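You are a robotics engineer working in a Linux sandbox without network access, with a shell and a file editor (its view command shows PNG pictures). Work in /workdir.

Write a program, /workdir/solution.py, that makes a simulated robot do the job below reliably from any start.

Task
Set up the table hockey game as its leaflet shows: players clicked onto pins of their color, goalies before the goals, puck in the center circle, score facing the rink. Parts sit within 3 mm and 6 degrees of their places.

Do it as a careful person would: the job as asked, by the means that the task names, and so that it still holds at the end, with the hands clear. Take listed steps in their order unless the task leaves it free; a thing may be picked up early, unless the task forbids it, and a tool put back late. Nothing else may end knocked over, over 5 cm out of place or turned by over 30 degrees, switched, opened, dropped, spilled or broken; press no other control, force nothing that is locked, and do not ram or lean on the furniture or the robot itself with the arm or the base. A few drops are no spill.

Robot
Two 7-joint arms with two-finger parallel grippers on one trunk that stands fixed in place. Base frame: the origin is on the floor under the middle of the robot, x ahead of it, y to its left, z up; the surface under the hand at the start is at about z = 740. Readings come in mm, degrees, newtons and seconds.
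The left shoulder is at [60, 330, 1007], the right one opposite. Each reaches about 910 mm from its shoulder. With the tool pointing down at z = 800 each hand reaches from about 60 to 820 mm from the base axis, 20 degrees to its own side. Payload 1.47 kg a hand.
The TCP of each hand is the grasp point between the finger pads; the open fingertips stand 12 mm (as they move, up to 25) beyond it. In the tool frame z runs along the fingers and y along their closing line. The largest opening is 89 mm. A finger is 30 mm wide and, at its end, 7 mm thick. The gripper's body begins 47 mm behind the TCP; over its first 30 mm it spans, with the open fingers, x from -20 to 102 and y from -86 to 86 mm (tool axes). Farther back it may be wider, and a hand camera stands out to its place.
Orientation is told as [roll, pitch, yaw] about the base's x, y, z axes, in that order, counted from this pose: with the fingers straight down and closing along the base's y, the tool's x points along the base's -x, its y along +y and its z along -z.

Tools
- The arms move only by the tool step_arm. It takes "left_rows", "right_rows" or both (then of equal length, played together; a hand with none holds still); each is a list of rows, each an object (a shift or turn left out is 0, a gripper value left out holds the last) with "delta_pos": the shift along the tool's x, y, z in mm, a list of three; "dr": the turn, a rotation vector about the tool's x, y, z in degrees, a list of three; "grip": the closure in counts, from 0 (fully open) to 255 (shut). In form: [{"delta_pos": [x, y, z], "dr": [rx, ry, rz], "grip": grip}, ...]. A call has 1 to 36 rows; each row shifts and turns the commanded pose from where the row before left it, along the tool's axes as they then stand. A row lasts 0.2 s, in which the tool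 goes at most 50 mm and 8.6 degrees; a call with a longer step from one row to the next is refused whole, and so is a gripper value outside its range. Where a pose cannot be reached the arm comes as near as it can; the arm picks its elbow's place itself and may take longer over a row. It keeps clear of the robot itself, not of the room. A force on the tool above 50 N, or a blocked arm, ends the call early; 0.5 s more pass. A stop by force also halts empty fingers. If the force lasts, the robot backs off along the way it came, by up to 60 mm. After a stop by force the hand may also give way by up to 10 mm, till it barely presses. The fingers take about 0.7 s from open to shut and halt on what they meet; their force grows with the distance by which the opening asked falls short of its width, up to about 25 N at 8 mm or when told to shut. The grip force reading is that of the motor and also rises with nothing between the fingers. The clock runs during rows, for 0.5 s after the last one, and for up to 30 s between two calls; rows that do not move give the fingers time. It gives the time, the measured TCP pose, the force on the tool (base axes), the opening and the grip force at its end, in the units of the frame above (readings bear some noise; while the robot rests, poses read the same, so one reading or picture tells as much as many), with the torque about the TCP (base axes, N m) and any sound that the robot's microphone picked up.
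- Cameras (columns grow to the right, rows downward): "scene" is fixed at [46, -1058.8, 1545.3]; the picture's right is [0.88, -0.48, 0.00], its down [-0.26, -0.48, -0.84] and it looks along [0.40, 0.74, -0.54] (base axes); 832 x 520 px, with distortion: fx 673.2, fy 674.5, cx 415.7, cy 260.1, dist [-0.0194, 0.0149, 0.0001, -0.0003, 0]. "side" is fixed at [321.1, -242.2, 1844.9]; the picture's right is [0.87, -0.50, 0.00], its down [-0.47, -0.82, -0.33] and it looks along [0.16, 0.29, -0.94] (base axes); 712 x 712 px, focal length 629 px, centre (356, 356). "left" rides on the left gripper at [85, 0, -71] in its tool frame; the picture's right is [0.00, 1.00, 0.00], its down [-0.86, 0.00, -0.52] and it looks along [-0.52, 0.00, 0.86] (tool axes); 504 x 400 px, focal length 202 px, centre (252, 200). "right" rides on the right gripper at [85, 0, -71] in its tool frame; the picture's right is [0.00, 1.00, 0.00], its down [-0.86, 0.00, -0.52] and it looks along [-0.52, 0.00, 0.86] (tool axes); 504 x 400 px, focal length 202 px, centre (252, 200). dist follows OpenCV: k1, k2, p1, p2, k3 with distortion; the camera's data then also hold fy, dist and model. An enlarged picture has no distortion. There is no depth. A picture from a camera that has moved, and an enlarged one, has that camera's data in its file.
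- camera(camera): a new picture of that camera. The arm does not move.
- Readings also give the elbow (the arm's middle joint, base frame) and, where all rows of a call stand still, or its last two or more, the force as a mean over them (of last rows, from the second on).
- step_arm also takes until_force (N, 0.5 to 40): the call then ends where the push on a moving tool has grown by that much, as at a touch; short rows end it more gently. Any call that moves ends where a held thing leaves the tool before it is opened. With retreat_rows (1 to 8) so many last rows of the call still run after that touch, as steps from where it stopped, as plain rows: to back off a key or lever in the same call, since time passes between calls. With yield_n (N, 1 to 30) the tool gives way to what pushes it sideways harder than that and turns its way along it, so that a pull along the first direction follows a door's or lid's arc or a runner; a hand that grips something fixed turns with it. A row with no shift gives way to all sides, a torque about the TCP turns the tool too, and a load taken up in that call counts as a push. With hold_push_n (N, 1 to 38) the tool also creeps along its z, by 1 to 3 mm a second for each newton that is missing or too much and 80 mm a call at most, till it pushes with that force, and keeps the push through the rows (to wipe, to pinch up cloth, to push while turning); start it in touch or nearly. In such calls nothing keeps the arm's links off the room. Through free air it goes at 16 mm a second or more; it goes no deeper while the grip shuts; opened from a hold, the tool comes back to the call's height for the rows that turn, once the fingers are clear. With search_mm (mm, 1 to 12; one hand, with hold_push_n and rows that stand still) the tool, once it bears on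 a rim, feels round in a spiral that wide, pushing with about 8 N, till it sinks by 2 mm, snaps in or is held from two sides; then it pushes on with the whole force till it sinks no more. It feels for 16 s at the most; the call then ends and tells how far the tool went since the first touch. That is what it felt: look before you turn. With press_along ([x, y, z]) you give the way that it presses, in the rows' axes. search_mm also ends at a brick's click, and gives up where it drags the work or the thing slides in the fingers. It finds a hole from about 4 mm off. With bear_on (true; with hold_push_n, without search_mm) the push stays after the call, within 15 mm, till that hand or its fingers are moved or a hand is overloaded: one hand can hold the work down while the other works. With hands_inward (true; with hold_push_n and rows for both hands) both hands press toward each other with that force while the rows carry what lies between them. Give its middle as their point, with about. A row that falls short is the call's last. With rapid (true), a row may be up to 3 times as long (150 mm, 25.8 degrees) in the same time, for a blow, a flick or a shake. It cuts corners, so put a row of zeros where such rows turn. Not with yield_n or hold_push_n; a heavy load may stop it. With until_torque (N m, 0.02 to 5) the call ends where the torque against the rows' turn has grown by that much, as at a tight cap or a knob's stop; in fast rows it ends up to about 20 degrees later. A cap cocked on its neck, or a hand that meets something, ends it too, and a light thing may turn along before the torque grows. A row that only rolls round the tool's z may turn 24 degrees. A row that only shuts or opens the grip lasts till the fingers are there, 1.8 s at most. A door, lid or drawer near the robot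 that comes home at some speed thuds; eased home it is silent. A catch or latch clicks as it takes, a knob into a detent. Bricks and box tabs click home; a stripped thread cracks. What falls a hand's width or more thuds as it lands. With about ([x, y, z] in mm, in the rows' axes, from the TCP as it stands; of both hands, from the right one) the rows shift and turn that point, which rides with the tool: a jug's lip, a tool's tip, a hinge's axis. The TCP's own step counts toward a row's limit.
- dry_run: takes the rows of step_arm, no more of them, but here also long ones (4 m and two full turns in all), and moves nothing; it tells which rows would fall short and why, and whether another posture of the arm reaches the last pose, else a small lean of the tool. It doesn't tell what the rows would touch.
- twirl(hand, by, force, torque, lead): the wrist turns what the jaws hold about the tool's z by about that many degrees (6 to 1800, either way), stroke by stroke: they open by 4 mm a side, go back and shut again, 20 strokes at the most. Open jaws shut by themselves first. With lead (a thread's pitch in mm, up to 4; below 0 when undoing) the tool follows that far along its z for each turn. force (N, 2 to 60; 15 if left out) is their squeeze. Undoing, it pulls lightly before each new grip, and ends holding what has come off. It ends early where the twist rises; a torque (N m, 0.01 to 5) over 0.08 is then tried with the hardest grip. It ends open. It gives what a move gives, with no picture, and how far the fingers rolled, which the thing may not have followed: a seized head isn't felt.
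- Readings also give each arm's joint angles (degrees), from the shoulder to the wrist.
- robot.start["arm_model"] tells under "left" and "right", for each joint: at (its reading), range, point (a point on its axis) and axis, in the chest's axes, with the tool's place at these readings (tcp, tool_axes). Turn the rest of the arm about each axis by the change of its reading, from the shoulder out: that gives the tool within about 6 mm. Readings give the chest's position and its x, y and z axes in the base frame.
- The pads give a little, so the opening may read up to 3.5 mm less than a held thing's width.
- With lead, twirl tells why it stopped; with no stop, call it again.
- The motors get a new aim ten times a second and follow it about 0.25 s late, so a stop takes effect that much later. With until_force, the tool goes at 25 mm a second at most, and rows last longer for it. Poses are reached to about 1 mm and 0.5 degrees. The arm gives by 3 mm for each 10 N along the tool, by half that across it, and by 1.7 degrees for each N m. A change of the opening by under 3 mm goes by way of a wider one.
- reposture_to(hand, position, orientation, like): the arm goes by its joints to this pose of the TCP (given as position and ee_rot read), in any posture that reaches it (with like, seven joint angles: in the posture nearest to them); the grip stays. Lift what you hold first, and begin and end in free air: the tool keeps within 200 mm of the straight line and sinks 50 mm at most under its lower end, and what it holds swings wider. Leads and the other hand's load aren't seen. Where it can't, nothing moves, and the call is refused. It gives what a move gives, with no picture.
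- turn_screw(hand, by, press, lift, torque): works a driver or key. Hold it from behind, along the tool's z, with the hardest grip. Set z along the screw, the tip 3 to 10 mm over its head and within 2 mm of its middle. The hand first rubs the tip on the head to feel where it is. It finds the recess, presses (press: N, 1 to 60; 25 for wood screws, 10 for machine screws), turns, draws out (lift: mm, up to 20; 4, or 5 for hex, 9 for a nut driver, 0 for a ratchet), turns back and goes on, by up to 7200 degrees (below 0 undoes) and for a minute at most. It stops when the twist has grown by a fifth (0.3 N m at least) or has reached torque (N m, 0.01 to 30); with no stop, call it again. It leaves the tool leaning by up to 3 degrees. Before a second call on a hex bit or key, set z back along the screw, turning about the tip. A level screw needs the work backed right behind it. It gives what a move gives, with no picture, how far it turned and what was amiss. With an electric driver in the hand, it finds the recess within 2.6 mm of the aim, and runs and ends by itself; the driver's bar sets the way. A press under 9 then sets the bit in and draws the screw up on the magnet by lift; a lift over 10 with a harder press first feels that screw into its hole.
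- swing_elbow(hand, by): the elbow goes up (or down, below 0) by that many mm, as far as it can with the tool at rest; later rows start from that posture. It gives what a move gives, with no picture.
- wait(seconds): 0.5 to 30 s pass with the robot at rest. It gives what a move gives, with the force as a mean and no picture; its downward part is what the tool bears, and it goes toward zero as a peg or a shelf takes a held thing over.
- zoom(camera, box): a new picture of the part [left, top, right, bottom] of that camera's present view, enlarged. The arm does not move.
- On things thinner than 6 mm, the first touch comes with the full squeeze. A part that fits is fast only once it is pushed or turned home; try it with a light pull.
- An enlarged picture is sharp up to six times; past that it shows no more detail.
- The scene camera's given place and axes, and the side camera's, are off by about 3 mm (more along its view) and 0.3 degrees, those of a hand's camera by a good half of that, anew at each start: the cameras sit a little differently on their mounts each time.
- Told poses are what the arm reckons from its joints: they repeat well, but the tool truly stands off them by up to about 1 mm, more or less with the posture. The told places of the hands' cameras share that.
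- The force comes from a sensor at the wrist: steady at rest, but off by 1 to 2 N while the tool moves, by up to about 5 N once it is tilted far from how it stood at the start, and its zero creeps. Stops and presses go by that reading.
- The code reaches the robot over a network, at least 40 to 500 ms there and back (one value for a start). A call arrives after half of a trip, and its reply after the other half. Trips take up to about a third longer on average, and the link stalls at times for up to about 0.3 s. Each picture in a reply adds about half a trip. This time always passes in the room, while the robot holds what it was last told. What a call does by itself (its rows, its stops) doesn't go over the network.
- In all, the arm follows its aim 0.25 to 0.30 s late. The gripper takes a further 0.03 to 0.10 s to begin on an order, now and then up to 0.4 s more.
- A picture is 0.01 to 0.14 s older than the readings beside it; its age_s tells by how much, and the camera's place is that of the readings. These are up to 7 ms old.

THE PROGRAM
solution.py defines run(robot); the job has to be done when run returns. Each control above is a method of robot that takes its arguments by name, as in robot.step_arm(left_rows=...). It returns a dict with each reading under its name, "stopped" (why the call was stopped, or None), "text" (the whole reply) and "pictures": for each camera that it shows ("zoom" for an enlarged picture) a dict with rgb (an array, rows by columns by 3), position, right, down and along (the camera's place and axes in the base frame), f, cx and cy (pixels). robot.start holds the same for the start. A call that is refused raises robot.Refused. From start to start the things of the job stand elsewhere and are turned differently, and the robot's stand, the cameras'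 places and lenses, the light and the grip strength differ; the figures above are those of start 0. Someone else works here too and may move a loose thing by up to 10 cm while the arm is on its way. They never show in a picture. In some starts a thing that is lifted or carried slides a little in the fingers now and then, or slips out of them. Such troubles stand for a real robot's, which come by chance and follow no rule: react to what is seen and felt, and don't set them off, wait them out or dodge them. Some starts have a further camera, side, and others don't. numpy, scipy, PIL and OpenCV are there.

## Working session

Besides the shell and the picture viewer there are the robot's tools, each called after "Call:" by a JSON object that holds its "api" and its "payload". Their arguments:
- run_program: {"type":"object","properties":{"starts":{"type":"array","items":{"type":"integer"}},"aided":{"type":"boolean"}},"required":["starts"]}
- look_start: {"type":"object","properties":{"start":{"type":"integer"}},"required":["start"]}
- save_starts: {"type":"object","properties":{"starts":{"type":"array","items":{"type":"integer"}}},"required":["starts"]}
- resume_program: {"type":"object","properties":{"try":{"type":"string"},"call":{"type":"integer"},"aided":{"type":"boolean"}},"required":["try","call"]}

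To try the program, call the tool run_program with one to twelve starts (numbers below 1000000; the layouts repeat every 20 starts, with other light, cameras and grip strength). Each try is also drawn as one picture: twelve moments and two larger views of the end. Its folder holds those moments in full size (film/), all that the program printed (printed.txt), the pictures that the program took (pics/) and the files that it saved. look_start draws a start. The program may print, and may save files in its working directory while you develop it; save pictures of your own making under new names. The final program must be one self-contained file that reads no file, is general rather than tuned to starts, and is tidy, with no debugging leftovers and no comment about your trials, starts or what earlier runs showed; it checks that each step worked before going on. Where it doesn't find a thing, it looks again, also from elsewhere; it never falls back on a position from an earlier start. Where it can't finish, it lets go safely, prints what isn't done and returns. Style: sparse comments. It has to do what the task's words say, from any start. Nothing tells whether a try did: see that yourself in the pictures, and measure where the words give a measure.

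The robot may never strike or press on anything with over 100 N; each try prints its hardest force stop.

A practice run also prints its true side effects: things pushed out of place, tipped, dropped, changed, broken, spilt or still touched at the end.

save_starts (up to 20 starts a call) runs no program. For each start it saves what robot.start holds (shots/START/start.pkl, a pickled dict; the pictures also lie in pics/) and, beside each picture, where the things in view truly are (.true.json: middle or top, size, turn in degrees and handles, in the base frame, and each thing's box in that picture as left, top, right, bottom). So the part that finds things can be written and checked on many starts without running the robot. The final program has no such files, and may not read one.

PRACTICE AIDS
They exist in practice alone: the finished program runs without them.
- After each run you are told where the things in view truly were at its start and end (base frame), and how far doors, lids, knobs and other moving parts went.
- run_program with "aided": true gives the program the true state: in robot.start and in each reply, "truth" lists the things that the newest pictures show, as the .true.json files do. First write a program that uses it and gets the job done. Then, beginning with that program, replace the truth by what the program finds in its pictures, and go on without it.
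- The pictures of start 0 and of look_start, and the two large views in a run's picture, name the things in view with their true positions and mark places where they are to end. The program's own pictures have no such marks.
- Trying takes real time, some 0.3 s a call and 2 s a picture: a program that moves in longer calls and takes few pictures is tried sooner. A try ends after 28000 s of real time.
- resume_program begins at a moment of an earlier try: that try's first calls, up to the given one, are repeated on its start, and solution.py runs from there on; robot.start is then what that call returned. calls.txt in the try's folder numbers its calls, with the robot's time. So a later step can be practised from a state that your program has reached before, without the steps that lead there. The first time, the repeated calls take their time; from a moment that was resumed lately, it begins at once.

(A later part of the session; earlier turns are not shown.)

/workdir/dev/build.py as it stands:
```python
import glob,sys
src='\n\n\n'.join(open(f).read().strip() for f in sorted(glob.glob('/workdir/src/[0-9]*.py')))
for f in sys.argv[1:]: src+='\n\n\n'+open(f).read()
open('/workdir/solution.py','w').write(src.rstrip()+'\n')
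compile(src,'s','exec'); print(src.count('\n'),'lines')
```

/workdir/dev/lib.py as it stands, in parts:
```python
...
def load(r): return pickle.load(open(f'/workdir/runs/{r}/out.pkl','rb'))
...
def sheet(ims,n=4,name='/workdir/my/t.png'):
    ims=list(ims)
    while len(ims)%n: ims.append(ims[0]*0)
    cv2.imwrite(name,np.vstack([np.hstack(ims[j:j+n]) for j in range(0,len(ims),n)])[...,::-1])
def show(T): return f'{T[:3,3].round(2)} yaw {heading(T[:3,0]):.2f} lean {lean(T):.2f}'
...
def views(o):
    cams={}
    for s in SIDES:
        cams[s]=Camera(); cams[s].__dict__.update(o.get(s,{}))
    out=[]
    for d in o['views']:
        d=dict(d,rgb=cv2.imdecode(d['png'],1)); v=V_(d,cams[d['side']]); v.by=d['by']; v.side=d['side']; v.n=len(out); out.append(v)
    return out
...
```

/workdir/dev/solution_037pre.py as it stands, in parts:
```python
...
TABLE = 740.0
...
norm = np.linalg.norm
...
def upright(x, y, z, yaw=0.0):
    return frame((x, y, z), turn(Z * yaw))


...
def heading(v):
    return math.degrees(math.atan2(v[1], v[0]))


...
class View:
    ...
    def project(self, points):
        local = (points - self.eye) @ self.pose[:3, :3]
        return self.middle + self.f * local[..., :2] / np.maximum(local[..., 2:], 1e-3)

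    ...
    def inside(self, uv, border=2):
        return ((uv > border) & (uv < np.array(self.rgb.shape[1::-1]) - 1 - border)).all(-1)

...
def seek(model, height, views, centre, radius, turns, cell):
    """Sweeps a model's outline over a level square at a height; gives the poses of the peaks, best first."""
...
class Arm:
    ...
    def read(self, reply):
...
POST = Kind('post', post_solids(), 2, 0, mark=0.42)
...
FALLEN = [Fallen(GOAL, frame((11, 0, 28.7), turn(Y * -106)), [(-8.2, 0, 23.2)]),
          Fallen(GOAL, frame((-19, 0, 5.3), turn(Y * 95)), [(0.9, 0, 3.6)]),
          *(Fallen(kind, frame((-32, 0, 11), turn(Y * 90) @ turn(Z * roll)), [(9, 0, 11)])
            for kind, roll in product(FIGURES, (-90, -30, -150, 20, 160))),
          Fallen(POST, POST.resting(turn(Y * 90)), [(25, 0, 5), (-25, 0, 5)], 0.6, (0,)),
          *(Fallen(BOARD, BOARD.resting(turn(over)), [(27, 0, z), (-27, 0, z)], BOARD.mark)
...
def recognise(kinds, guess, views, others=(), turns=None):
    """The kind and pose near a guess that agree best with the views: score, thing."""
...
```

```bash
cd /workdir; export OMP_NUM_THREADS=1 OPENBLAS_NUM_THREADS=1; sed -n 60,90p dev/lib.py; cat > dev/g5.py <<'E'
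exec(open('/workdir/dev/lib.py').read())
for r in sorted(glob.glob('/workdir/runs/03[567]_*')):
    r=os.path.basename(r)
    try: L=load(r)
    except Exception as e: continue
    rows=[f for f in L['fits'] if f[1]=='fallen post']
    if not rows: continue
    print('==',r)
    for c,n,v,g,p,s in rows:
        call=L['views'][v]['call']
        T=[t for k,_,tt in L['truth'] if abs(k-call)<70 for t in tt if 'post' in t['name'] and t['centre'][2]<770]
        d=min([norm(np.array(t['centre'])[:2]-p[:2,3]) for t in T],default=999)
        print(f'  {c:14s} v{v} call {call} {p[:3,3].round()} yaw {heading(p[:3,0]):.0f} score {s:.2f} dist {d:.0f}')
E
python3 dev/g5.py
```

```text
    v=View(d,cam,None,None); T=d.get('tool'); v.tool=T if isinstance(T,np.ndarray) else v.told@inv(LENS); v.hand=Model(hand_solids(d.get('w',88.7)),50)
    return v
def truth(s):
    T={}
    for f in glob.glob(f'/workdir/shots/{s%20}/pics/*.true.json'):
        for t in json.load(open(f))['things']: T[(t['name'],tuple(t['centre']))]=t
    return list(T.values())
def views(o):
    cams={}
    for s in SIDES:
        cams[s]=Camera(); cams[s].__dict__.update(o.get(s,{}))
    out=[]
    for d in o['views']:
        d=dict(d,rgb=cv2.imdecode(d['png'],1)); v=V_(d,cams[d['side']]); v.by=d['by']; v.side=d['side']; v.n=len(out); out.append(v)
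    return out
def run_views(r):
    """the zoom pictures of a run by call number"""
    calls=[l.split() for l in open(f'/workdir/runs/{r}/calls.txt') if l.split()[-1]=='zoom']
    pics=sorted(glob.glob(f'/workdir/runs/{r}/pics/*_zoom.png'),key=lambda f:int(f.split('/')[-1].split('_')[0]))
    return {int(c[0]):f for c,f in zip(calls[-len(pics):],pics)}
def pic_view(f,cam=None,w=88.7):
    d=json.load(open(f[:-4]+'.json')); d=dict(d,rgb=cv2.imread(f)[...,::-1].copy(),w=w)
    for a,b in (('position','pos'),('along','forward')):
        if a not in d: d[a]=d[b]
    d['position']=np.array(d['position']); return V_(d,cam or Camera())
== 036_start113
  strays         v47 call 98 [ 338. -488.  740.] yaw 168 score 0.84 dist 0
  confirm        v58 call 128 [ 337. -488.  740.] yaw -12 score 0.81 dist 1
  confirm        v59 call 130 [ 339. -488.  740.] yaw 168 score 0.79 dist 1
  confirm        v60 call 132 [ 338. -488.  740.] yaw -12 score 0.80 dist 1
  confirm        v61 call 134 [ 339. -488.  740.] yaw 168 score 0.81 dist 1
  confirm        v62 call 136 [ 338. -488.  740.] yaw 168 score 0.79 dist 1
  measure_load   v63 call 143 [ 448. -495.  816.] yaw 88 score 0.63 dist 110
== 036_start117
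  strays         v47 call 97 [ 426. -428.  740.] yaw -90 score 0.89 dist 1
  strays         v47 call 97 [ 425. -445.  740.] yaw -91 score 0.71 dist 17
  confirm        v60 call 131 [ 426. -427.  740.] yaw -90 score 0.88 dist 1
  measure_load   v61 call 138 [289.  50. 816.] yaw -35 score 0.53 dist 497
  strays         v62 call 145 [ 382. -136.  756.] yaw -90 score 0.54 dist 295
  strays         v62 call 145 [427. -90. 756.] yaw 180 score 0.57 dist 338
  confirm        v68 call 154 [424. -89. 756.] yaw 180 score 0.45 dist 339
  confirm        v69 call 156 [421. -90. 756.] yaw 180 score 0.49 dist 338
  confirm        v70 call 158 [421. -90. 756.] yaw 180 score 0.49 dist 338
  refresh        v71 call 166 [418. -88. 756.] yaw 180 score 0.44 dist 340
  confirm        v77 call 177 [420. -89. 756.] yaw -180 score 0.46 dist 339
  refresh        v78 call 185 [417. -90. 756.] yaw -180 score 0.45 dist 339
  confirm        v84 call 196 [413. -90. 756.] yaw -180 score 0.49 dist 338
  confirm        v85 call 198 [417. -89. 756.] yaw 0 score 0.46 dist 339
  confirm        v86 call 200 [422. -90. 756.] yaw -180 score 0.45 dist 338
  confirm        v87 call 202 [419. -89. 756.] yaw -180 score 0.48 dist 339
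  confirm        v88 call 204 [421. -90. 756.] yaw -180 score 0.44 dist 999
  refresh        v89 call 212 [425. -89. 756.] yaw 180 score 0.41 dist 999
  confirm        v95 call 222 [429. -90. 756.] yaw -180 score 0.52 dist 999
  confirm        v96 call 224 [429. -89. 756.] yaw -180 score 0.50 dist 999
  refresh        v97 call 232 [427. -89. 756.] yaw -180 score 0.45 dist 999
  confirm        v103 call 244 [429. -89. 756.] yaw 180 score 0.51 dist 999
  refresh        v104 call 252 [428. -90. 756.] yaw 180 score 0.45 dist 999
  confirm        v110 call 261 [424. -90. 756.] yaw 180 score 0.48 dist 999
== 036_start61
  strays         v53 call 107 [ 860. -646.  740.] yaw -90 score 0.46 dist 999
== 036_start64
  strays         v47 call 98 [ 477. -471.  740.] yaw -122 score 0.87 dist 1
  confirm        v58 call 129 [ 477. -470.  740.] yaw -122 score 0.87 dist 1
  measure_load   v59 call 136 [ 423. -516.  817.] yaw -2 score 0.51 dist 70
  strays         v66 call 153 [209. 349. 740.] yaw 91 score 0.49 dist 863
== 036_start70
  strays         v47 call 100 [496. 131. 740.] yaw -11 score 0.73 dist 0
  strays         v47 call 100 [540. -82. 756.] yaw -115 score 0.34 dist 218
  strays         v47 call 100 [577. -84. 756.] yaw -78 score 0.37 dist 230
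  confirm        v58 call 134 [497. 132. 740.] yaw 169 score 0.75 dist 1
  confirm        v59 call 136 [497. 132. 740.] yaw 169 score 0.78 dist 1
  measure_load   v60 call 142 [440. -30. 815.] yaw 170 score 0.73 dist 170
  strays         v61 call 149 [ 545. -188.  756.] yaw -180 score 0.42 dist 323
  strays         v67 call 159 [ 796. -681.  740.] yaw 124 score 0.48 dist 866
  strays         v67 call 159 [ 400. -657.  740.] yaw -90 score 0.44 dist 793
== 036_start76
  strays         v47 call 98 [ 431. -123.  756.] yaw -179 score 0.72 dist 1
  strays         v47 call 98 [ 417. -123.  756.] yaw -179 score 0.58 dist 15
  confirm        v58 call 131 [ 431. -123.  756.] yaw -180 score 0.74 dist 1
  measure_load   v59 call 137 [ 289. -101.  817.] yaw 169 score 0.72 dist 144
  measure_load   v60 call 143 [ 289. -101.  815.] yaw -104 score 0.49 dist 144
  strays         v61 call 153 [381.  -6. 756.] yaw 95 score 0.36 dist 126
  strays         v61 call 153 [393. -52. 756.] yaw -0 score 0.47 dist 80
  confirm        v67 call 163 [392. -51. 756.] yaw -180 score 0.45 dist 81
  confirm        v68 call 169 [391. -52. 756.] yaw 0 score 0.49 dist 80
  confirm        v69 call 171 [394. -52. 756.] yaw -180 score 0.46 dist 79
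  confirm        v70 call 173 [393. -51. 756.] yaw -180 score 0.42 dist 80
  refresh        v71 call 181 [393. -51. 756.] yaw -180 score 0.33 dist 80
  strays         v71 call 181 [420. 103. 740.] yaw 176 score 0.43 dist 224
  strays         v71 call 181 [ 395. -235.  756.] yaw -87 score 0.36 dist 119
== 037_start117
  strays         v111 call 327 [416. 286. 740.] yaw 1 score 0.60 dist 1
  confirm        v141 call 417 [413. 288. 740.] yaw 0 score 0.64 dist 4
  confirm        v142 call 419 [413. 288. 740.] yaw -0 score 0.63 dist 5
  measure_load   v143 call 425 [466. 327. 816.] yaw -35 score 0.39 dist 62
  strays         v198 call 544 [802.   8. 740.] yaw 73 score 0.55 dist 999
== 037_start64
  strays         v108 call 327 [251. 303. 740.] yaw -0 score 0.48 dist 154
  strays         v114 call 337 [209. 350. 740.] yaw 90 score 0.56 dist 216
  strays         v150 call 394 [ 868. -277.  740.] yaw -5 score 0.50 dist 694
```

```bash
cd /workdir; export OMP_NUM_THREADS=1 OPENBLAS_NUM_THREADS=1; cat > dev/g6.py <<'E'
exec(open('/workdir/dev/lib.py').read())
L=load('037_start64'); V=views(L)
form=[f for f in FALLEN if f.standing is POST][0]
T=[t for k,_,tt in L['truth'] if 320<k<340 for t in tt if 'post' in t['name'] and t['centre'][2]<770]; print(T[:1])
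vs=V[108:114]
c=np.array([375,212,745.])
G=seek(form.model,TABLE,vs,(393,180),160,form.turns,form.cell)
for g in G[:8]: print(show(g))
best=max((recognise((form,),upright(375,212,740,y),vs) for y in range(0,180,15)),key=lambda r:r[0]); print(best[0],show(best[1].pose))
ims=[]
for v in vs:
    u=v.project(c).astype(int)
    if v.inside(u,10):
        im=np.pad(v.rgb.astype('u1'),((120,120),(120,120),(0,0)))[u[1]:u[1]+240,u[0]:u[0]+240]; ims.append(cv2.resize(im,None,fx=1.5,fy=1.5))
sheet(ims,3)
E
python3 dev/g6.py
```

```text
[{'name': 'scoreboard post', 'centre': [375.0, 212.0, 745.0], 'size': [10.0, 10.0, 100.0], 'yaw': 29.0, 'tilt': 90, 'foot_top_z': [740.0, 750.0]}]
[393.  36. 740.] yaw 0.00 lean 0.00
[521.  20. 740.] yaw -159.49 lean 0.00
[505.  36. 740.] yaw 0.00 lean 0.00
[295.  44. 740.] yaw -154.94 lean 0.00
[415.  34. 740.] yaw -177.72 lean 0.00
[249. 304. 740.] yaw 0.00 lean 0.00
[235. 336. 740.] yaw 132.15 lean 0.00
[483.  34. 740.] yaw -177.72 lean 0.00
0.49165641538660815 [377.29 214.29 739.93] yaw 119.69 lean 0.00
```

View /workdir/my/t.png

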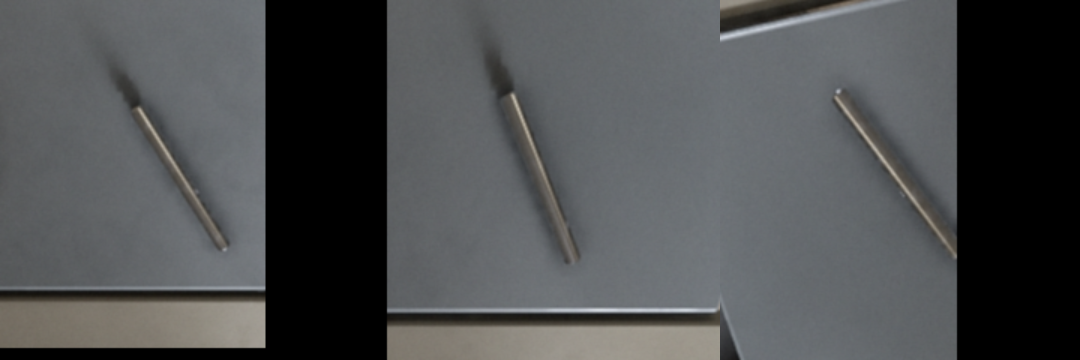

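```bash
cd /workdir; export OMP_NUM_THREADS=1 OPENBLAS_NUM_THREADS=1; python3 dev/build.py; awk 'length>120{print FILENAME": "FNR": "length}' solution.py; python3 -m pyflakes solution.py 2>&1 | head; grep -nE "open\(|pickle|truth|print\(" solution.py; python3 - <<'E'
import re,ast,collections
s=open('/workdir/solution.py').read(); t=ast.parse(s)
names=set()
for n in ast.walk(t):
    if isinstance(n,(ast.FunctionDef,ast.ClassDef)): names.add(n.name)
    elif isinstance(n,ast.Name) and isinstance(n.ctx,ast.Store): names.add(n.id)
    elif isinstance(n,(ast.Import,ast.ImportFrom)): names|={(a.asname or a.name) for a in n.names}
    elif isinstance(n,ast.Attribute) and isinstance(n.ctx,ast.Store): names.add(n.attr)
c=collections.Counter(re.findall(r'\w+',s))
print([n for n in names if c[n]<2])
E
cat src/10_geom.py | head -30; cat src/40_arm.py; cp solution.py dev/solution_038.py
```

```text
1657 lines
python3.13: No module named pyflakes
1629:            print(f'Looking again: {setback}.')
1651:        print(f'A call was refused: {refusal}')
1656:        print('Not done: nothing is set up, as the rink was not located.')
1658:        print('Not done: ' + ', '.join(left) if left else 'The game is set up.')
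['run']
"""Sets up the table hockey game in the order of its leaflet.

Parts are found in the hand cameras' pictures by fitting the outlines of small solid models.
Lengths are in mm, angles in degrees, poses are 4x4 matrices in the base frame.
"""
import math
import re
from collections import namedtuple
from contextlib import suppress
from functools import cache, lru_cache, partial
from itertools import chain, islice, product

import cv2
import numpy as np
from scipy import ndimage
from scipy.optimize import linear_sum_assignment
from scipy.spatial import Delaunay, cKDTree
from scipy.spatial.transform import Rotation

TABLE = 740.0
X, Y, Z = np.eye(3)
inv = np.linalg.inv
norm = np.linalg.norm


# ---------------------------------------------------------------- geometry

def unit(v):
    return v / (norm(v, axis=-1, keepdims=True) + 1e-12)

# ---------------------------------------------------------------- arms

DOWN = np.diag([-1.0, 1.0, -1.0])
SIDES = {'left': 1, 'right': -1}


def tool_pose(position, yaw, pitch=0.0):
    return frame(position, turn(Z * yaw) @ turn(Y * pitch) @ DOWN)


def swing_and_twist(T):
    axis = np.cross(Z, -T[:3, 2])
    swing = unit(axis) * math.degrees(math.atan2(norm(axis), -T[2, 2]))
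    return swing, heading((turn(-swing) @ T[:3, :3] @ DOWN)[:, 0])


def cross(a, b):
    return np.array([a[1] * b[2] - a[2] * b[1], a[2] * b[0] - a[0] * b[2], a[0] * b[1] - a[1] * b[0]])


class Arm:
    def __init__(self, robot, side):
        self.robot, self.side, self.sign = robot, side, SIDES[side]
        self.shoulder = np.array([60, 330 * self.sign, 1007.0])
        self.camera = Camera()
        self.read(robot.start)
        self.aim, self.clicked, self.failures = self.pose, False, []
        self.load = self.held = None  # the part in the hand, and its pose in the tool's frame
        self.home = tool_pose((210, 590 * self.sign, 1080), -120 * self.sign)

    def read(self, reply):
        def value(name):
            return reply[f'{self.side}_{name}']
        turned = Rotation.from_euler('xyz', value('ee_rot'), degrees=True).as_matrix()
        self.pose = frame(value('position'), turned @ DOWN)
        self.joints, self.opening = np.array(value('joint angles')), value('grip_width')
        self.force = np.array(value('contact_force'))
        return reply

    def posture(self, T):
        """The joint angles with the elbow straight up, and the wrist's distance from the shoulder."""
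        upper, fore = 297.67, 351.16
        z = T[:3, 2]
        flange = T[:3, 3] - self.shoulder - 246.8 * z
        out = flange * (1, 1, 0)
        out = unit(out - z * (out @ z))
        for _ in range(6):
            wrist = flange - 76 * out
            span, azimuth = math.hypot(*wrist), math.atan2(wrist[1], wrist[0])
            bend = math.acos(max(-1, min(1, (span ** 2 - upper ** 2 - fore ** 2) / (2 * upper * fore))))
            j2 = (math.atan2(math.hypot(*wrist[:2]), wrist[2]) - 0.1773
                  - math.atan2(fore * math.sin(bend), upper + fore * math.cos(bend)))
            j4 = bend + 0.3998
            level = np.array([math.cos(azimuth), math.sin(azimuth), 0])
            forearm, across = level * math.sin(j2 + j4) + Z * math.cos(j2 + j4), cross(Z, level)
            hinge = unit(cross(forearm, z))
            hinge *= math.copysign(1, hinge @ across)
            out = unit(out + cross(z, hinge))
        j5 = math.atan2(cross(across, hinge) @ forearm, across @ hinge)
        j6 = math.atan2(cross(forearm, z) @ hinge, forearm @ z)
        j7 = math.atan2(cross(out, T[:3, 0]) @ z, out @ T[:3, 0])
        s = -self.sign
        return np.degrees([s * azimuth, j2, 0, j4, s * j5, j6, s * j7]), span

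    def slack(self, T):
        """How far inside the arm's reach a pose lies; below 0 it is outside."""
        joints, span = self.posture(T)
        other = norm((apply(T, [(0, 0, 0), (0, 0, -250)]) - self.shoulder * (1, -1, 1))[:, :2], axis=1).min()
        return min(642 - span, span - 140, other - 270,
                   3 * min(65 - abs(joints[4]), joints[5] - 10, 165 - abs(joints[6])))

    def at_height(self, T, z):
        """The pose at another height, drawn toward the shoulder as far as the reach demands."""
        T = shifted(T, Z * (z - T[2, 3]))
        while self.posture(T)[1] > 640 and norm((self.shoulder - T[:3, 3])[:2]) > 100:
            T = shifted(T, 4 * unit((self.shoulder - T[:3, 3]) * (1, 1, 0)))
        return T

    def bearing(self, T):
        return heading(T[:3, 3] - self.shoulder)

    def between(self, A, B, shares):
        """Poses on the straight way from A to B, turning the way round that the last joint allows."""
        (swing_a, twist_a), (swing_b, twist_b) = swing_and_twist(A), swing_and_twist(B)
        roll = self.bearing(B) - self.bearing(A) + self.sign * (self.posture(B)[0][6] - self.posture(A)[0][6])
        roll += wrap(twist_b - twist_a - roll)
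        return [frame(A[:3, 3] + s * (B - A)[:3, 3], turn(swing_a + s * (swing_b - swing_a))
                      @ turn(Z * (twist_a + s * roll)) @ DOWN) for s in shares]

    def rows(self, poses, speed):
        rows, last = [], self.aim
        for pose in poses:
            probe = [last] + self.between(last, pose, np.arange(1, 9) / 8)
            need = 8 * max(max(norm(d[:3]) / speed, norm(d[3:]) / 42) for d in map(offset, probe, probe[1:]))
            count = math.ceil(need * 5 * 1.3 + 0.01)
            t = np.arange(1, count + 1) / count
            for T in self.between(last, pose, 0.4 * t + 0.6 * t * t * (3 - 2 * t)):
                step = inv(last) @ T
                rows.append({'delta_pos': step[:3, 3].tolist(), 'dr': turn_of(step[:3, :3]).tolist()})
                last = T
        return rows

    def play(self, rows, **options):
        reply = self.read(self.robot.step_arm(**{f'{self.side}_rows': rows}, **options))
        for sound in re.findall(r'snap|click|pop', ' '.join(re.findall(r'heard:.*', reply['text']))):
            self.clicked = sound != 'pop'
        if reply['stopped'] or 'hold_push_n' in options or 'commanded pose' in reply['text']:
            self.aim = self.pose
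        return not reply['stopped']

    def move(self, *poses, speed=240, opening=None, **options):
        """Goes through the poses; tells whether the last was reached."""
        for way in (poses, poses[-1:]):
            rows = self.rows(way, speed)
            if opening is not None:
                rows[0]['grip'] = self.counts(opening)
            if not all(self.play(rows[i:i + 36], **options) for i in range(0, len(rows), 36)):
                return False
            miss = offset(self.pose, way[-1]) * ('until_force' not in options)
            self.aim = nudged(way[-1], miss * (0.5 if norm(miss) < 2 else 1))
            if norm(miss) < 3:
                return True
        return False

    def press(self, lowest, force, speed=18, aside=0):
        """Goes down, at most to that height, till the push has grown by the force; gives the height reached."""
        if self.move(shifted(self.aim, aside + Z * (lowest - self.aim[2, 3])), speed=speed, until_force=force):
            self.move(shifted(self.aim, Z * (self.pose - self.aim)[2, 3]), speed=40)
        return self.pose[2, 3]

    def note_slide(self, by):
        """The part has been felt to hang that much lower in the fingers."""
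        self.held = inv(self.pose) @ shifted(self.pose @ self.held, -Z * by)

    @staticmethod
    def counts(opening):
        return int(np.interp(opening, [0, 8, 18.9, 36.7, 54.1, 72.1, 88.7], [255, 230, 200, 150, 100, 50, 0]))

    def grip(self, opening):
        self.play([{'grip': self.counts(opening)}])

    def drift(self):
        """How far the wrist's joints have wandered from where the plans expect them."""
        return abs(self.joints - self.posture(self.pose)[0])[[4, 6]].max()

    def repose(self, T):
        angles = Rotation.from_matrix(T[:3, :3] @ DOWN).as_euler('xyz', degrees=True)
        with suppress(self.robot.Refused):
            self.read(self.robot.reposture_to(hand=self.side, position=T[:3, 3].tolist(), orientation=angles.tolist(),
                                              like=self.posture(T)[0].tolist()))
        self.aim = self.pose

    def zoom(self, corners):
        picture = self.robot.zoom(camera=self.side, box=[round(c) for c in corners])['pictures']['zoom']
        return View(picture, self.camera, self.pose, Model(hand_solids(self.opening), 50))

    def look(self, points, margin=0, most=3):
        """A picture enlarged about some points in the room, with a margin in mm."""
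        size, local = np.array([504, 400]), apply(inv(self.pose @ LENS), points)
        depth = np.maximum(local[:, 2:], 20)
        low = size / 2 + 201.5 * np.min((local[:, :2] - margin) / depth, 0)
        high = size / 2 + 201.5 * np.max((local[:, :2] + margin) / depth, 0)
        half = size / 2 * np.clip(max((high - low) / size), 1 / most, 1)
        middle = np.clip((low + high) / 2, half, size - half)
        return self.zoom([*(middle - half), *(middle + half)])
```

Call:
{"api": "run_program", "payload": {"starts": [120,121,122,123,124,125,126,127,128,129], "aided": false}}

```text
start 120: the program ran to its end; ended at 499 s after 257 calls; force stops 0; side effects: none; picture: runs/038_start120/film.png
truly, at the start (base frame, mm): toy goal middle [736.0, 111.0, 759.0], turned 0.0 degrees; end screen middle [759.0, 397.0, 778.0], turned -91.0 degrees; scoreboard post middle [716.0, -378.0, 795.0], turned -105.0 degrees; toy goal middle [790.0, -249.0, 759.0], turned -77.0 degrees; end screen middle [709.0, 398.0, 778.0], turned -91.0 degrees; scoreboard post middle [730.0, -324.0, 795.0], turned -105.0 degrees; toy scoreboard middle [557.0, -328.0, 763.0], turned 1.0 degrees; toy puck middle [506.0, 320.0, 745.0], turned 175.0 degrees; purple toy goalie middle [444.0, 345.0, 772.0], turned 48.0 degrees; purple toy skater middle [388.0, 254.0, 772.0], turned -99.0 degrees; purple toy skater middle [462.0, 413.0, 772.0], turned 41.0 degrees; purple toy skater middle [521.0, 434.0, 772.0], turned -60.0 degrees; purple toy skater middle [382.0, 203.0, 772.0], turned -98.0 degrees; purple toy skater middle [657.0, 347.0, 772.0], turned -170.0 degrees; orange toy goalie middle [731.0, -60.0, 772.0], turned -65.0 degrees; orange toy skater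 middle [391.0, -98.0, 772.0], turned -116.0 degrees
truly, at the end (base frame, mm): toy goal middle [569.0, 177.0, 780.0], turned 90.0 degrees; end screen middle [759.0, 397.0, 778.0], turned -91.0 degrees; scoreboard post middle [716.0, -378.0, 795.0], turned -105.0 degrees; toy goal middle [570.0, -137.0, 775.0], turned 91.0 degrees; end screen middle [709.0, 398.0, 778.0], turned -91.0 degrees; scoreboard post middle [730.0, -324.0, 795.0], turned -105.0 degrees; toy scoreboard middle [557.0, -328.0, 763.0], turned 1.0 degrees; toy puck middle [506.0, 320.0, 745.0], turned 175.0 degrees; purple toy goalie middle [444.0, 345.0, 772.0], turned 48.0 degrees; purple toy skater middle [388.0, 254.0, 772.0], turned -99.0 degrees; purple toy skater middle [462.0, 413.0, 772.0], turned 41.0 degrees; purple toy skater middle [521.0, 434.0, 772.0], turned -60.0 degrees; purple toy skater middle [382.0, 203.0, 772.0], turned -98.0 degrees; purple toy skater middle [657.0, 347.0, 772.0], turned -170.0 degrees; orange toy goalie middle [731.0, -60.0, 772.0], turned -65.0 degrees; orange toy skater middle [391.0, -98.0, 772.0], turned -116.0 degrees
Looking again: the goal is not where it was.
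Looking again: the goal does not stand where it was put.
Not done: goal, purple goalie, purple skater, purple skater, purple skater, purple skater, purple skater, orange goalie, orange skater, orange skater, orange skater, orange skater, orange skater, puck, end screen, end screen, post, post, scoreboard

start 121: the program ran to its end; ended at 882 s after 455 calls; force stops 0; side effects: none; picture: runs/038_start121/film.png
truly, at the start (base frame, mm): toy goal middle [454.0, 161.0, 759.0], turned -97.0 degrees; end screen middle [608.0, 241.0, 778.0], turned -85.0 degrees; scoreboard post middle [646.0, -468.0, 795.0], turned -123.0 degrees; toy goal middle [320.0, -517.0, 759.0], turned -119.0 degrees; end screen middle [558.0, 237.0, 778.0], turned -85.0 degrees; scoreboard post middle [677.0, -422.0, 795.0], turned -123.0 degrees; toy scoreboard middle [558.0, -437.0, 763.0], turned -76.0 degrees; toy puck middle [491.0, 256.0, 745.0], turned 79.0 degrees; purple toy goalie middle [298.0, 31.0, 772.0], turned 154.0 degrees; purple toy skater middle [440.0, 274.0, 772.0], turned -108.0 degrees; purple toy skater middle [690.0, 186.0, 772.0], turned -177.0 degrees; purple toy skater middle [389.0, 216.0, 772.0], turned -89.0 degrees; purple toy skater middle [340.0, 264.0, 772.0], turned 26.0 degrees; purple toy skater middle [324.0, 133.0, 772.0], turned -151.0 degrees; orange toy goalie middle [364.0, -406.0, 772.0], turned -94.0 degrees; orange toy skater middle [455.0, -388.0, 772.0], turned 70.0 degrees
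truly, at the end (base frame, mm): toy goal middle [468.0, 47.0, 775.0], turned -90.0 degrees; end screen middle [469.0, 81.0, 799.0], turned -180.0 degrees; scoreboard post middle [585.0, -80.0, 810.0], turned 90.0 degrees; toy goal middle [468.0, -288.0, 775.0], turned 90.0 degrees; end screen middle [469.0, -322.0, 799.0], turned 0.0 degrees; scoreboard post middle [585.0, -160.0, 810.0], turned 90.0 degrees; toy scoreboard middle [585.0, -120.0, 867.0], turned -90.0 degrees; toy puck middle [470.0, -120.0, 761.0], turned 109.0 degrees; purple toy goalie middle [465.0, 4.0, 788.0], turned -90.0 degrees; purple toy skater middle [407.0, -30.0, 788.0], turned -90.0 degrees; purple toy skater middle [465.0, -79.0, 788.0], turned -90.0 degrees; purple toy skater middle [539.0, -156.0, 788.0], turned -90.0 degrees; purple toy skater middle [391.0, -156.0, 788.0], turned -91.0 degrees; purple toy skater middle [523.0, -30.0, 788.0], turned -90.0 degrees; orange toy goalie middle [465.0, -248.0, 788.0], turned -91.0 degrees; orange toy skater middle [391.0, -88.0, 788.0], turned -90.0 degrees
The game is set up.

start 122: the program ran to its end; ended at 1104 s after 582 calls; force stops 0; side effects: none; picture: runs/038_start122/film.png
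truly, at the start (base frame, mm): toy goal middle [342.0, 322.0, 759.0], turned 178.0 degrees; end screen middle [551.0, 372.0, 778.0], turned -90.0 degrees; scoreboard post middle [495.0, -278.0, 795.0], turned -88.0 degrees; toy goal middle [233.0, -194.0, 759.0], turned 158.0 degrees; end screen middle [501.0, 372.0, 778.0], turned -90.0 degrees; scoreboard post middle [492.0, -222.0, 795.0], turned -88.0 degrees; toy scoreboard middle [567.0, -302.0, 763.0], turned 98.0 degrees; toy puck middle [439.0, 479.0, 745.0], turned 146.0 degrees; purple toy goalie middle [243.0, 44.0, 772.0], turned -147.0 degrees; purple toy skater middle [298.0, 424.0, 772.0], turned 122.0 degrees; purple toy skater middle [499.0, 485.0, 772.0], turned 15.0 degrees; purple toy skater middle [246.0, 298.0, 772.0], turned -93.0 degrees; purple toy skater middle [646.0, 321.0, 772.0], turned 53.0 degrees; purple toy skater middle [251.0, 239.0, 772.0], turned -66.0 degrees; orange toy goalie middle [317.0, -270.0, 772.0], turned 132.0 degrees; orange toy skater middle [655.0, -227.0, 772.0], turned -3.0 degrees
truly, at the end (base frame, mm): toy goal middle [418.0, -138.0, 775.0], turned 90.0 degrees; end screen middle [419.0, 231.0, 799.0], turned 0.0 degrees; scoreboard post middle [535.0, 69.0, 810.0], turned 90.0 degrees; toy goal middle [419.0, 197.0, 775.0], turned -90.0 degrees; end screen middle [418.0, -172.0, 799.0], turned 180.0 degrees; scoreboard post middle [535.0, -11.0, 810.0], turned 90.0 degrees; toy scoreboard middle [536.0, 29.0, 867.0], turned -90.0 degrees; toy puck middle [419.0, 30.0, 761.0], turned 146.0 degrees; purple toy goalie middle [415.0, 153.0, 788.0], turned -90.0 degrees; purple toy skater middle [341.0, -7.0, 788.0], turned -90.0 degrees; purple toy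 skater middle [473.0, 119.0, 788.0], turned -89.0 degrees; purple toy skater middle [489.0, -7.0, 788.0], turned -91.0 degrees; purple toy skater middle [357.0, 119.0, 788.0], turned -90.0 degrees; purple toy skater middle [415.0, 70.0, 788.0], turned -89.0 degrees; orange toy goalie middle [415.0, -99.0, 788.0], turned -90.0 degrees; orange toy skater middle [415.0, -16.0, 788.0], turned -91.0 degrees
The game is set up.

start 123: the program ran to its end; ended at 1067 s after 462 calls; force stops 0; side effects: none; picture: runs/038_start123/film.png
truly, at the start (base frame, mm): toy goal middle [517.0, 208.0, 759.0], turned -138.0 degrees; end screen middle [655.0, 195.0, 778.0], turned -96.0 degrees; scoreboard post middle [655.0, -483.0, 795.0], turned -90.0 degrees; toy goal middle [554.0, -519.0, 759.0], turned 172.0 degrees; end screen middle [605.0, 200.0, 778.0], turned -96.0 degrees; scoreboard post middle [655.0, -427.0, 795.0], turned -90.0 degrees; toy scoreboard middle [805.0, -378.0, 763.0], turned -14.0 degrees; toy puck middle [803.0, 190.0, 745.0], turned 138.0 degrees; purple toy goalie middle [627.0, 304.0, 772.0], turned -6.0 degrees; purple toy skater middle [814.0, 276.0, 772.0], turned -159.0 degrees; purple toy skater middle [348.0, 9.0, 772.0], turned -73.0 degrees; purple toy skater middle [351.0, 79.0, 772.0], turned 161.0 degrees; purple toy skater middle [444.0, 279.0, 772.0], turned 58.0 degrees; purple toy skater middle [337.0, 276.0, 772.0], turned 144.0 degrees; orange toy goalie middle [709.0, -358.0, 772.0], turned 145.0 degrees; orange toy skater middle [497.0, -375.0, 772.0], turned 124.0 degrees
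truly, at the end (base frame, mm): toy goal middle [520.0, 47.0, 775.0], turned -90.0 degrees; end screen middle [520.0, 81.0, 799.0], turned 180.0 degrees; scoreboard post middle [636.0, -80.0, 810.0], turned 92.0 degrees; toy goal middle [519.0, -287.0, 775.0], turned 90.0 degrees; end screen middle [518.0, -322.0, 799.0], turned 0.0 degrees; scoreboard post middle [636.0, -160.0, 810.0], turned 90.0 degrees; toy scoreboard middle [636.0, -120.0, 867.0], turned -90.0 degrees; toy puck middle [520.0, -121.0, 761.0], turned 48.0 degrees; purple toy goalie middle [516.0, 4.0, 788.0], turned -90.0 degrees; purple toy skater middle [574.0, -31.0, 788.0], turned -88.0 degrees; purple toy skater middle [590.0, -156.0, 788.0], turned -91.0 degrees; purple toy skater middle [458.0, -30.0, 788.0], turned -90.0 degrees; purple toy skater middle [516.0, -79.0, 788.0], turned -91.0 degrees; purple toy skater middle [442.0, -156.0, 788.0], turned -91.0 degrees; orange toy goalie middle [515.0, -248.0, 788.0], turned -90.0 degrees; orange toy skater middle [516.0, -165.0, 788.0], turned -90.0 degrees
The game is set up.

start 124: the program ran to its end; ended at 904 s after 440 calls; force stops 0; side effects: none; picture: runs/038_start124/film.png
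truly, at the start (base frame, mm): toy goal middle [683.0, 110.0, 759.0], turned 131.0 degrees; end screen middle [573.0, 145.0, 778.0], turned -90.0 degrees; scoreboard post middle [579.0, -514.0, 795.0], turned -99.0 degrees; toy goal middle [739.0, -443.0, 759.0], turned 107.0 degrees; end screen middle [523.0, 145.0, 778.0], turned -90.0 degrees; scoreboard post middle [587.0, -459.0, 795.0], turned -99.0 degrees; toy scoreboard middle [689.0, -550.0, 763.0], turned -160.0 degrees; toy puck middle [341.0, 90.0, 745.0], turned -23.0 degrees; purple toy goalie middle [427.0, 208.0, 772.0], turned 32.0 degrees; purple toy skater middle [628.0, 184.0, 772.0], turned 21.0 degrees; purple toy skater middle [793.0, 157.0, 772.0], turned -10.0 degrees; purple toy skater middle [400.0, 83.0, 772.0], turned 83.0 degrees; purple toy skater middle [292.0, 130.0, 772.0], turned 15.0 degrees; purple toy skater middle [372.0, 186.0, 772.0], turned -3.0 degrees; orange toy goalie middle [346.0, -502.0, 772.0], turned 169.0 degrees; orange toy skater middle [560.0, -611.0, 772.0], turned 109.0 degrees
truly, at the end (base frame, mm): toy goal middle [470.0, -3.0, 775.0], turned -90.0 degrees; end screen middle [469.0, 31.0, 799.0], turned -180.0 degrees; scoreboard post middle [586.0, -130.0, 810.0], turned 90.0 degrees; toy goal middle [470.0, -337.0, 775.0], turned 90.0 degrees; end screen middle [470.0, -372.0, 799.0], turned 0.0 degrees; scoreboard post middle [586.0, -210.0, 810.0], turned 90.0 degrees; toy scoreboard middle [586.0, -171.0, 867.0], turned -90.0 degrees; toy puck middle [469.0, -172.0, 761.0], turned -113.0 degrees; purple toy goalie middle [466.0, -47.0, 788.0], turned -89.0 degrees; purple toy skater middle [408.0, -81.0, 788.0], turned -91.0 degrees; purple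 toy skater middle [392.0, -207.0, 788.0], turned -89.0 degrees; purple toy skater middle [524.0, -81.0, 788.0], turned -90.0 degrees; purple toy skater middle [466.0, -130.0, 788.0], turned -90.0 degrees; purple toy skater middle [540.0, -207.0, 788.0], turned -90.0 degrees; orange toy goalie middle [466.0, -299.0, 788.0], turned -90.0 degrees; orange toy skater middle [392.0, -139.0, 788.0], turned -90.0 degrees
The game is set up.

start 125: the program ran to its end; ended at 1051 s after 447 calls; force stops 0; side effects: none; picture: runs/038_start125/film.png
truly, at the start (base frame, mm): toy goal middle [310.0, 310.0, 759.0], turned 163.0 degrees; end screen middle [625.0, 366.0, 778.0], turned -74.0 degrees; scoreboard post middle [555.0, -333.0, 795.0], turned -90.0 degrees; toy goal middle [493.0, -345.0, 759.0], turned -14.0 degrees; end screen middle [577.0, 352.0, 778.0], turned -74.0 degrees; scoreboard post middle [555.0, -277.0, 795.0], turned -90.0 degrees; toy scoreboard middle [395.0, -413.0, 763.0], turned -4.0 degrees; toy puck middle [480.0, 279.0, 745.0], turned 146.0 degrees; purple toy goalie middle [584.0, 183.0, 772.0], turned -66.0 degrees; purple toy skater middle [379.0, 420.0, 772.0], turned -93.0 degrees; purple toy skater middle [241.0, 349.0, 772.0], turned 119.0 degrees; purple toy skater middle [240.0, 429.0, 772.0], turned 129.0 degrees; purple toy skater middle [240.0, 54.0, 772.0], turned -23.0 degrees; purple toy skater middle [225.0, 200.0, 772.0], turned -42.0 degrees; orange toy goalie middle [610.0, -408.0, 772.0], turned -131.0 degrees; orange toy skater middle [435.0, -236.0, 772.0], turned -158.0 degrees
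truly, at the end (base frame, mm): toy goal middle [420.0, 197.0, 775.0], turned -90.0 degrees; end screen middle [420.0, 231.0, 799.0], turned 0.0 degrees; scoreboard post middle [536.0, 70.0, 810.0], turned 90.0 degrees; toy goal middle [420.0, -137.0, 775.0], turned 90.0 degrees; end screen middle [420.0, -172.0, 799.0], turned -180.0 degrees; scoreboard post middle [536.0, -10.0, 810.0], turned 90.0 degrees; toy scoreboard middle [536.0, 30.0, 867.0], turned -90.0 degrees; toy puck middle [421.0, 30.0, 761.0], turned 146.0 degrees; purple toy goalie middle [416.0, 153.0, 788.0], turned -91.0 degrees; purple toy skater middle [358.0, 119.0, 788.0], turned -90.0 degrees; purple toy skater middle [342.0, -7.0, 788.0], turned -90.0 degrees; purple toy skater middle [490.0, -7.0, 788.0], turned -89.0 degrees; purple toy skater middle [474.0, 119.0, 788.0], turned -90.0 degrees; purple toy skater middle [416.0, 70.0, 788.0], turned -89.0 degrees; orange toy goalie middle [416.0, -99.0, 788.0], turned -90.0 degrees; orange toy skater middle [416.0, -16.0, 788.0], turned -90.0 degrees
The game is set up.

start 126: the program ran to its end; ended at 932 s after 430 calls; force stops 0; side effects: none; picture: runs/038_start126/film.png
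truly, at the start (base frame, mm): toy goal middle [528.0, 418.0, 759.0], turned 96.0 degrees; end screen middle [632.0, 298.0, 778.0], turned -90.0 degrees; scoreboard post middle [674.0, -402.0, 795.0], turned -79.0 degrees; toy goal middle [504.0, -379.0, 759.0], turned -112.0 degrees; end screen middle [582.0, 298.0, 778.0], turned -90.0 degrees; scoreboard post middle [663.0, -347.0, 795.0], turned -79.0 degrees; toy scoreboard middle [596.0, -355.0, 763.0], turned 90.0 degrees; toy puck middle [716.0, 287.0, 745.0], turned -168.0 degrees; purple toy goalie middle [430.0, 225.0, 772.0], turned 88.0 degrees; purple toy skater middle [759.0, 206.0, 772.0], turned 62.0 degrees; purple toy skater middle [438.0, 354.0, 772.0], turned -3.0 degrees; purple toy skater middle [489.0, 261.0, 772.0], turned 169.0 degrees; purple toy skater middle [386.0, 357.0, 772.0], turned -137.0 degrees; purple toy skater middle [348.0, 109.0, 772.0], turned -74.0 degrees; orange toy goalie middle [373.0, -289.0, 772.0], turned -31.0 degrees; orange toy skater middle [335.0, -392.0, 772.0], turned 74.0 degrees
truly, at the end (base frame, mm): toy goal middle [519.0, 147.0, 775.0], turned -90.0 degrees; end screen middle [519.0, 181.0, 799.0], turned 0.0 degrees; scoreboard post middle [636.0, 20.0, 810.0], turned 91.0 degrees; toy goal middle [520.0, -188.0, 775.0], turned 90.0 degrees; end screen middle [519.0, -222.0, 799.0], turned 0.0 degrees; scoreboard post middle [636.0, -60.0, 810.0], turned 90.0 degrees; toy scoreboard middle [636.0, -20.0, 867.0], turned -90.0 degrees; toy puck middle [520.0, -21.0, 761.0], turned -137.0 degrees; purple toy goalie middle [515.0, 103.0, 788.0], turned -90.0 degrees; purple toy skater middle [442.0, -57.0, 788.0], turned -90.0 degrees; purple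 toy skater middle [516.0, 20.0, 788.0], turned -90.0 degrees; purple toy skater middle [573.0, 70.0, 788.0], turned -90.0 degrees; purple toy skater middle [590.0, -56.0, 788.0], turned -90.0 degrees; purple toy skater middle [457.0, 69.0, 788.0], turned -90.0 degrees; orange toy goalie middle [516.0, -149.0, 788.0], turned -90.0 degrees; orange toy skater middle [442.0, 11.0, 788.0], turned -90.0 degrees
The game is set up.

start 127: the program ran to its end; ended at 1228 s after 575 calls; force stops 0; side effects: none; picture: runs/038_start127/film.png
truly, at the start (base frame, mm): toy goal middle [763.0, 241.0, 759.0], turned -16.0 degrees; end screen middle [677.0, 206.0, 778.0], turned -75.0 degrees; scoreboard post middle [771.0, -479.0, 795.0], turned -121.0 degrees; toy goal middle [494.0, -394.0, 759.0], turned 127.0 degrees; end screen middle [629.0, 194.0, 778.0], turned -75.0 degrees; scoreboard post middle [799.0, -431.0, 795.0], turned -121.0 degrees; toy scoreboard middle [591.0, -420.0, 763.0], turned -77.0 degrees; toy puck middle [425.0, 268.0, 745.0], turned -24.0 degrees; purple toy goalie middle [478.0, 262.0, 772.0], turned -43.0 degrees; purple toy skater middle [530.0, 196.0, 772.0], turned 162.0 degrees; purple toy skater middle [536.0, 136.0, 772.0], turned 156.0 degrees; purple toy skater middle [473.0, 141.0, 772.0], turned 111.0 degrees; purple toy skater middle [406.0, 54.0, 772.0], turned 150.0 degrees; purple toy skater middle [454.0, 207.0, 772.0], turned 106.0 degrees; orange toy goalie middle [653.0, -504.0, 772.0], turned 107.0 degrees; orange toy skater middle [733.0, -196.0, 772.0], turned -73.0 degrees
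truly, at the end (base frame, mm): toy goal middle [570.0, 47.0, 775.0], turned -90.0 degrees; end screen middle [570.0, -321.0, 799.0], turned 0.0 degrees; scoreboard post middle [686.0, -80.0, 810.0], turned 179.0 degrees; toy goal middle [570.0, -287.0, 775.0], turned 90.0 degrees; end screen middle [570.0, 82.0, 799.0], turned 180.0 degrees; scoreboard post middle [686.0, -160.0, 810.0], turned 179.0 degrees; toy scoreboard middle [686.0, -120.0, 867.0], turned -90.0 degrees; toy puck middle [570.0, -120.0, 761.0], turned 6.0 degrees; purple toy goalie middle [566.0, 4.0, 788.0], turned -89.0 degrees; purple toy skater middle [566.0, -79.0, 788.0], turned -90.0 degrees; purple toy skater middle [508.0, -30.0, 788.0], turned -90.0 degrees; purple toy skater middle [624.0, -30.0, 788.0], turned -90.0 degrees; purple toy skater middle [492.0, -156.0, 788.0], turned -90.0 degrees; purple toy skater middle [640.0, -156.0, 788.0], turned -90.0 degrees; orange toy goalie middle [566.0, -248.0, 788.0], turned -90.0 degrees; orange toy skater middle [566.0, -165.0, 788.0], turned -90.0 degrees
The game is set up.

start 128: the program ran to its end; ended at 1142 s after 482 calls; force stops 0; side effects: none; picture: runs/038_start128/film.png
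truly, at the start (base frame, mm): toy goal middle [598.0, 157.0, 759.0], turned -122.0 degrees; end screen middle [729.0, 183.0, 778.0], turned -97.0 degrees; scoreboard post middle [719.0, -490.0, 795.0], turned -89.0 degrees; toy goal middle [825.0, -470.0, 759.0], turned -19.0 degrees; end screen middle [679.0, 189.0, 778.0], turned -97.0 degrees; scoreboard post middle [718.0, -434.0, 795.0], turned -89.0 degrees; toy scoreboard middle [653.0, -514.0, 763.0], turned 102.0 degrees; toy puck middle [514.0, 234.0, 745.0], turned -97.0 degrees; purple toy goalie middle [582.0, 266.0, 772.0], turned -154.0 degrees; purple toy skater middle [371.0, 255.0, 772.0], turned 160.0 degrees; purple toy skater middle [399.0, 91.0, 772.0], turned 153.0 degrees; purple toy skater middle [471.0, 81.0, 772.0], turned -14.0 degrees; purple toy skater middle [436.0, 173.0, 772.0], turned 25.0 degrees; purple toy skater middle [429.0, 225.0, 772.0], turned 78.0 degrees; orange toy goalie middle [418.0, -589.0, 772.0], turned 136.0 degrees; orange toy skater middle [440.0, -438.0, 772.0], turned -145.0 degrees
truly, at the end (base frame, mm): toy goal middle [570.0, -3.0, 775.0], turned -90.0 degrees; end screen middle [569.0, 32.0, 799.0], turned -180.0 degrees; scoreboard post middle [686.0, -130.0, 810.0], turned 90.0 degrees; toy goal middle [570.0, -337.0, 775.0], turned 90.0 degrees; end screen middle [570.0, -371.0, 799.0], turned 0.0 degrees; scoreboard post middle [686.0, -210.0, 810.0], turned 90.0 degrees; toy scoreboard middle [687.0, -170.0, 867.0], turned -90.0 degrees; toy puck middle [570.0, -169.0, 761.0], turned 172.0 degrees; purple toy goalie middle [566.0, -46.0, 788.0], turned -90.0 degrees; purple toy skater middle [624.0, -80.0, 788.0], turned -91.0 degrees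; purple toy skater middle [508.0, -80.0, 788.0], turned -91.0 degrees; purple toy skater middle [640.0, -206.0, 788.0], turned -90.0 degrees; purple toy skater middle [492.0, -206.0, 788.0], turned -90.0 degrees; purple toy skater middle [566.0, -129.0, 788.0], turned -90.0 degrees; orange toy goalie middle [566.0, -298.0, 788.0], turned -90.0 degrees; orange toy skater middle [508.0, -264.0, 788.0], turned -90.0 degrees
The game is set up.

start 129: the program ran to its end; ended at 1058 s after 451 calls; force stops 0; side effects: none; picture: runs/038_start129/film.png
truly, at the start (base frame, mm): toy goal middle [402.0, 361.0, 759.0], turned 84.0 degrees; end screen middle [555.0, 365.0, 778.0], turned -90.0 degrees; scoreboard post middle [555.0, -333.0, 795.0], turned -90.0 degrees; toy goal middle [660.0, -209.0, 759.0], turned 98.0 degrees; end screen middle [505.0, 365.0, 778.0], turned -90.0 degrees; scoreboard post middle [555.0, -277.0, 795.0], turned -90.0 degrees; toy scoreboard middle [495.0, -330.0, 763.0], turned 82.0 degrees; toy puck middle [351.0, 281.0, 745.0], turned 162.0 degrees; purple toy goalie middle [237.0, 82.0, 772.0], turned -22.0 degrees; purple toy skater middle [288.0, 405.0, 772.0], turned -140.0 degrees; purple toy skater middle [696.0, 319.0, 772.0], turned 169.0 degrees; purple toy skater middle [310.0, 340.0, 772.0], turned 121.0 degrees; purple toy skater middle [360.0, 415.0, 772.0], turned 108.0 degrees; purple toy skater middle [229.0, 441.0, 772.0], turned -119.0 degrees; orange toy goalie middle [335.0, -333.0, 772.0], turned 111.0 degrees; orange toy skater middle [426.0, -391.0, 772.0], turned 140.0 degrees
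truly, at the end (base frame, mm): toy goal middle [420.0, 197.0, 775.0], turned -90.0 degrees; end screen middle [419.0, 231.0, 799.0], turned 0.0 degrees; scoreboard post middle [536.0, 70.0, 810.0], turned 90.0 degrees; toy goal middle [420.0, -137.0, 775.0], turned 90.0 degrees; end screen middle [420.0, -171.0, 799.0], turned 180.0 degrees; scoreboard post middle [536.0, -10.0, 810.0], turned 90.0 degrees; toy scoreboard middle [536.0, 30.0, 867.0], turned -90.0 degrees; toy puck middle [420.0, 30.0, 761.0], turned 133.0 degrees; purple toy goalie middle [416.0, 154.0, 788.0], turned -90.0 degrees; purple toy skater middle [474.0, 120.0, 788.0], turned -90.0 degrees; purple toy skater middle [416.0, 71.0, 788.0], turned -89.0 degrees; purple toy skater middle [342.0, -6.0, 788.0], turned -90.0 degrees; purple toy skater middle [490.0, -6.0, 788.0], turned -90.0 degrees; purple toy skater middle [358.0, 120.0, 788.0], turned -90.0 degrees; orange toy goalie middle [416.0, -98.0, 788.0], turned -90.0 degrees; orange toy skater middle [474.0, -64.0, 788.0], turned -89.0 degrees
Looking again: the puck could not be gripped.
The game is set up.
```

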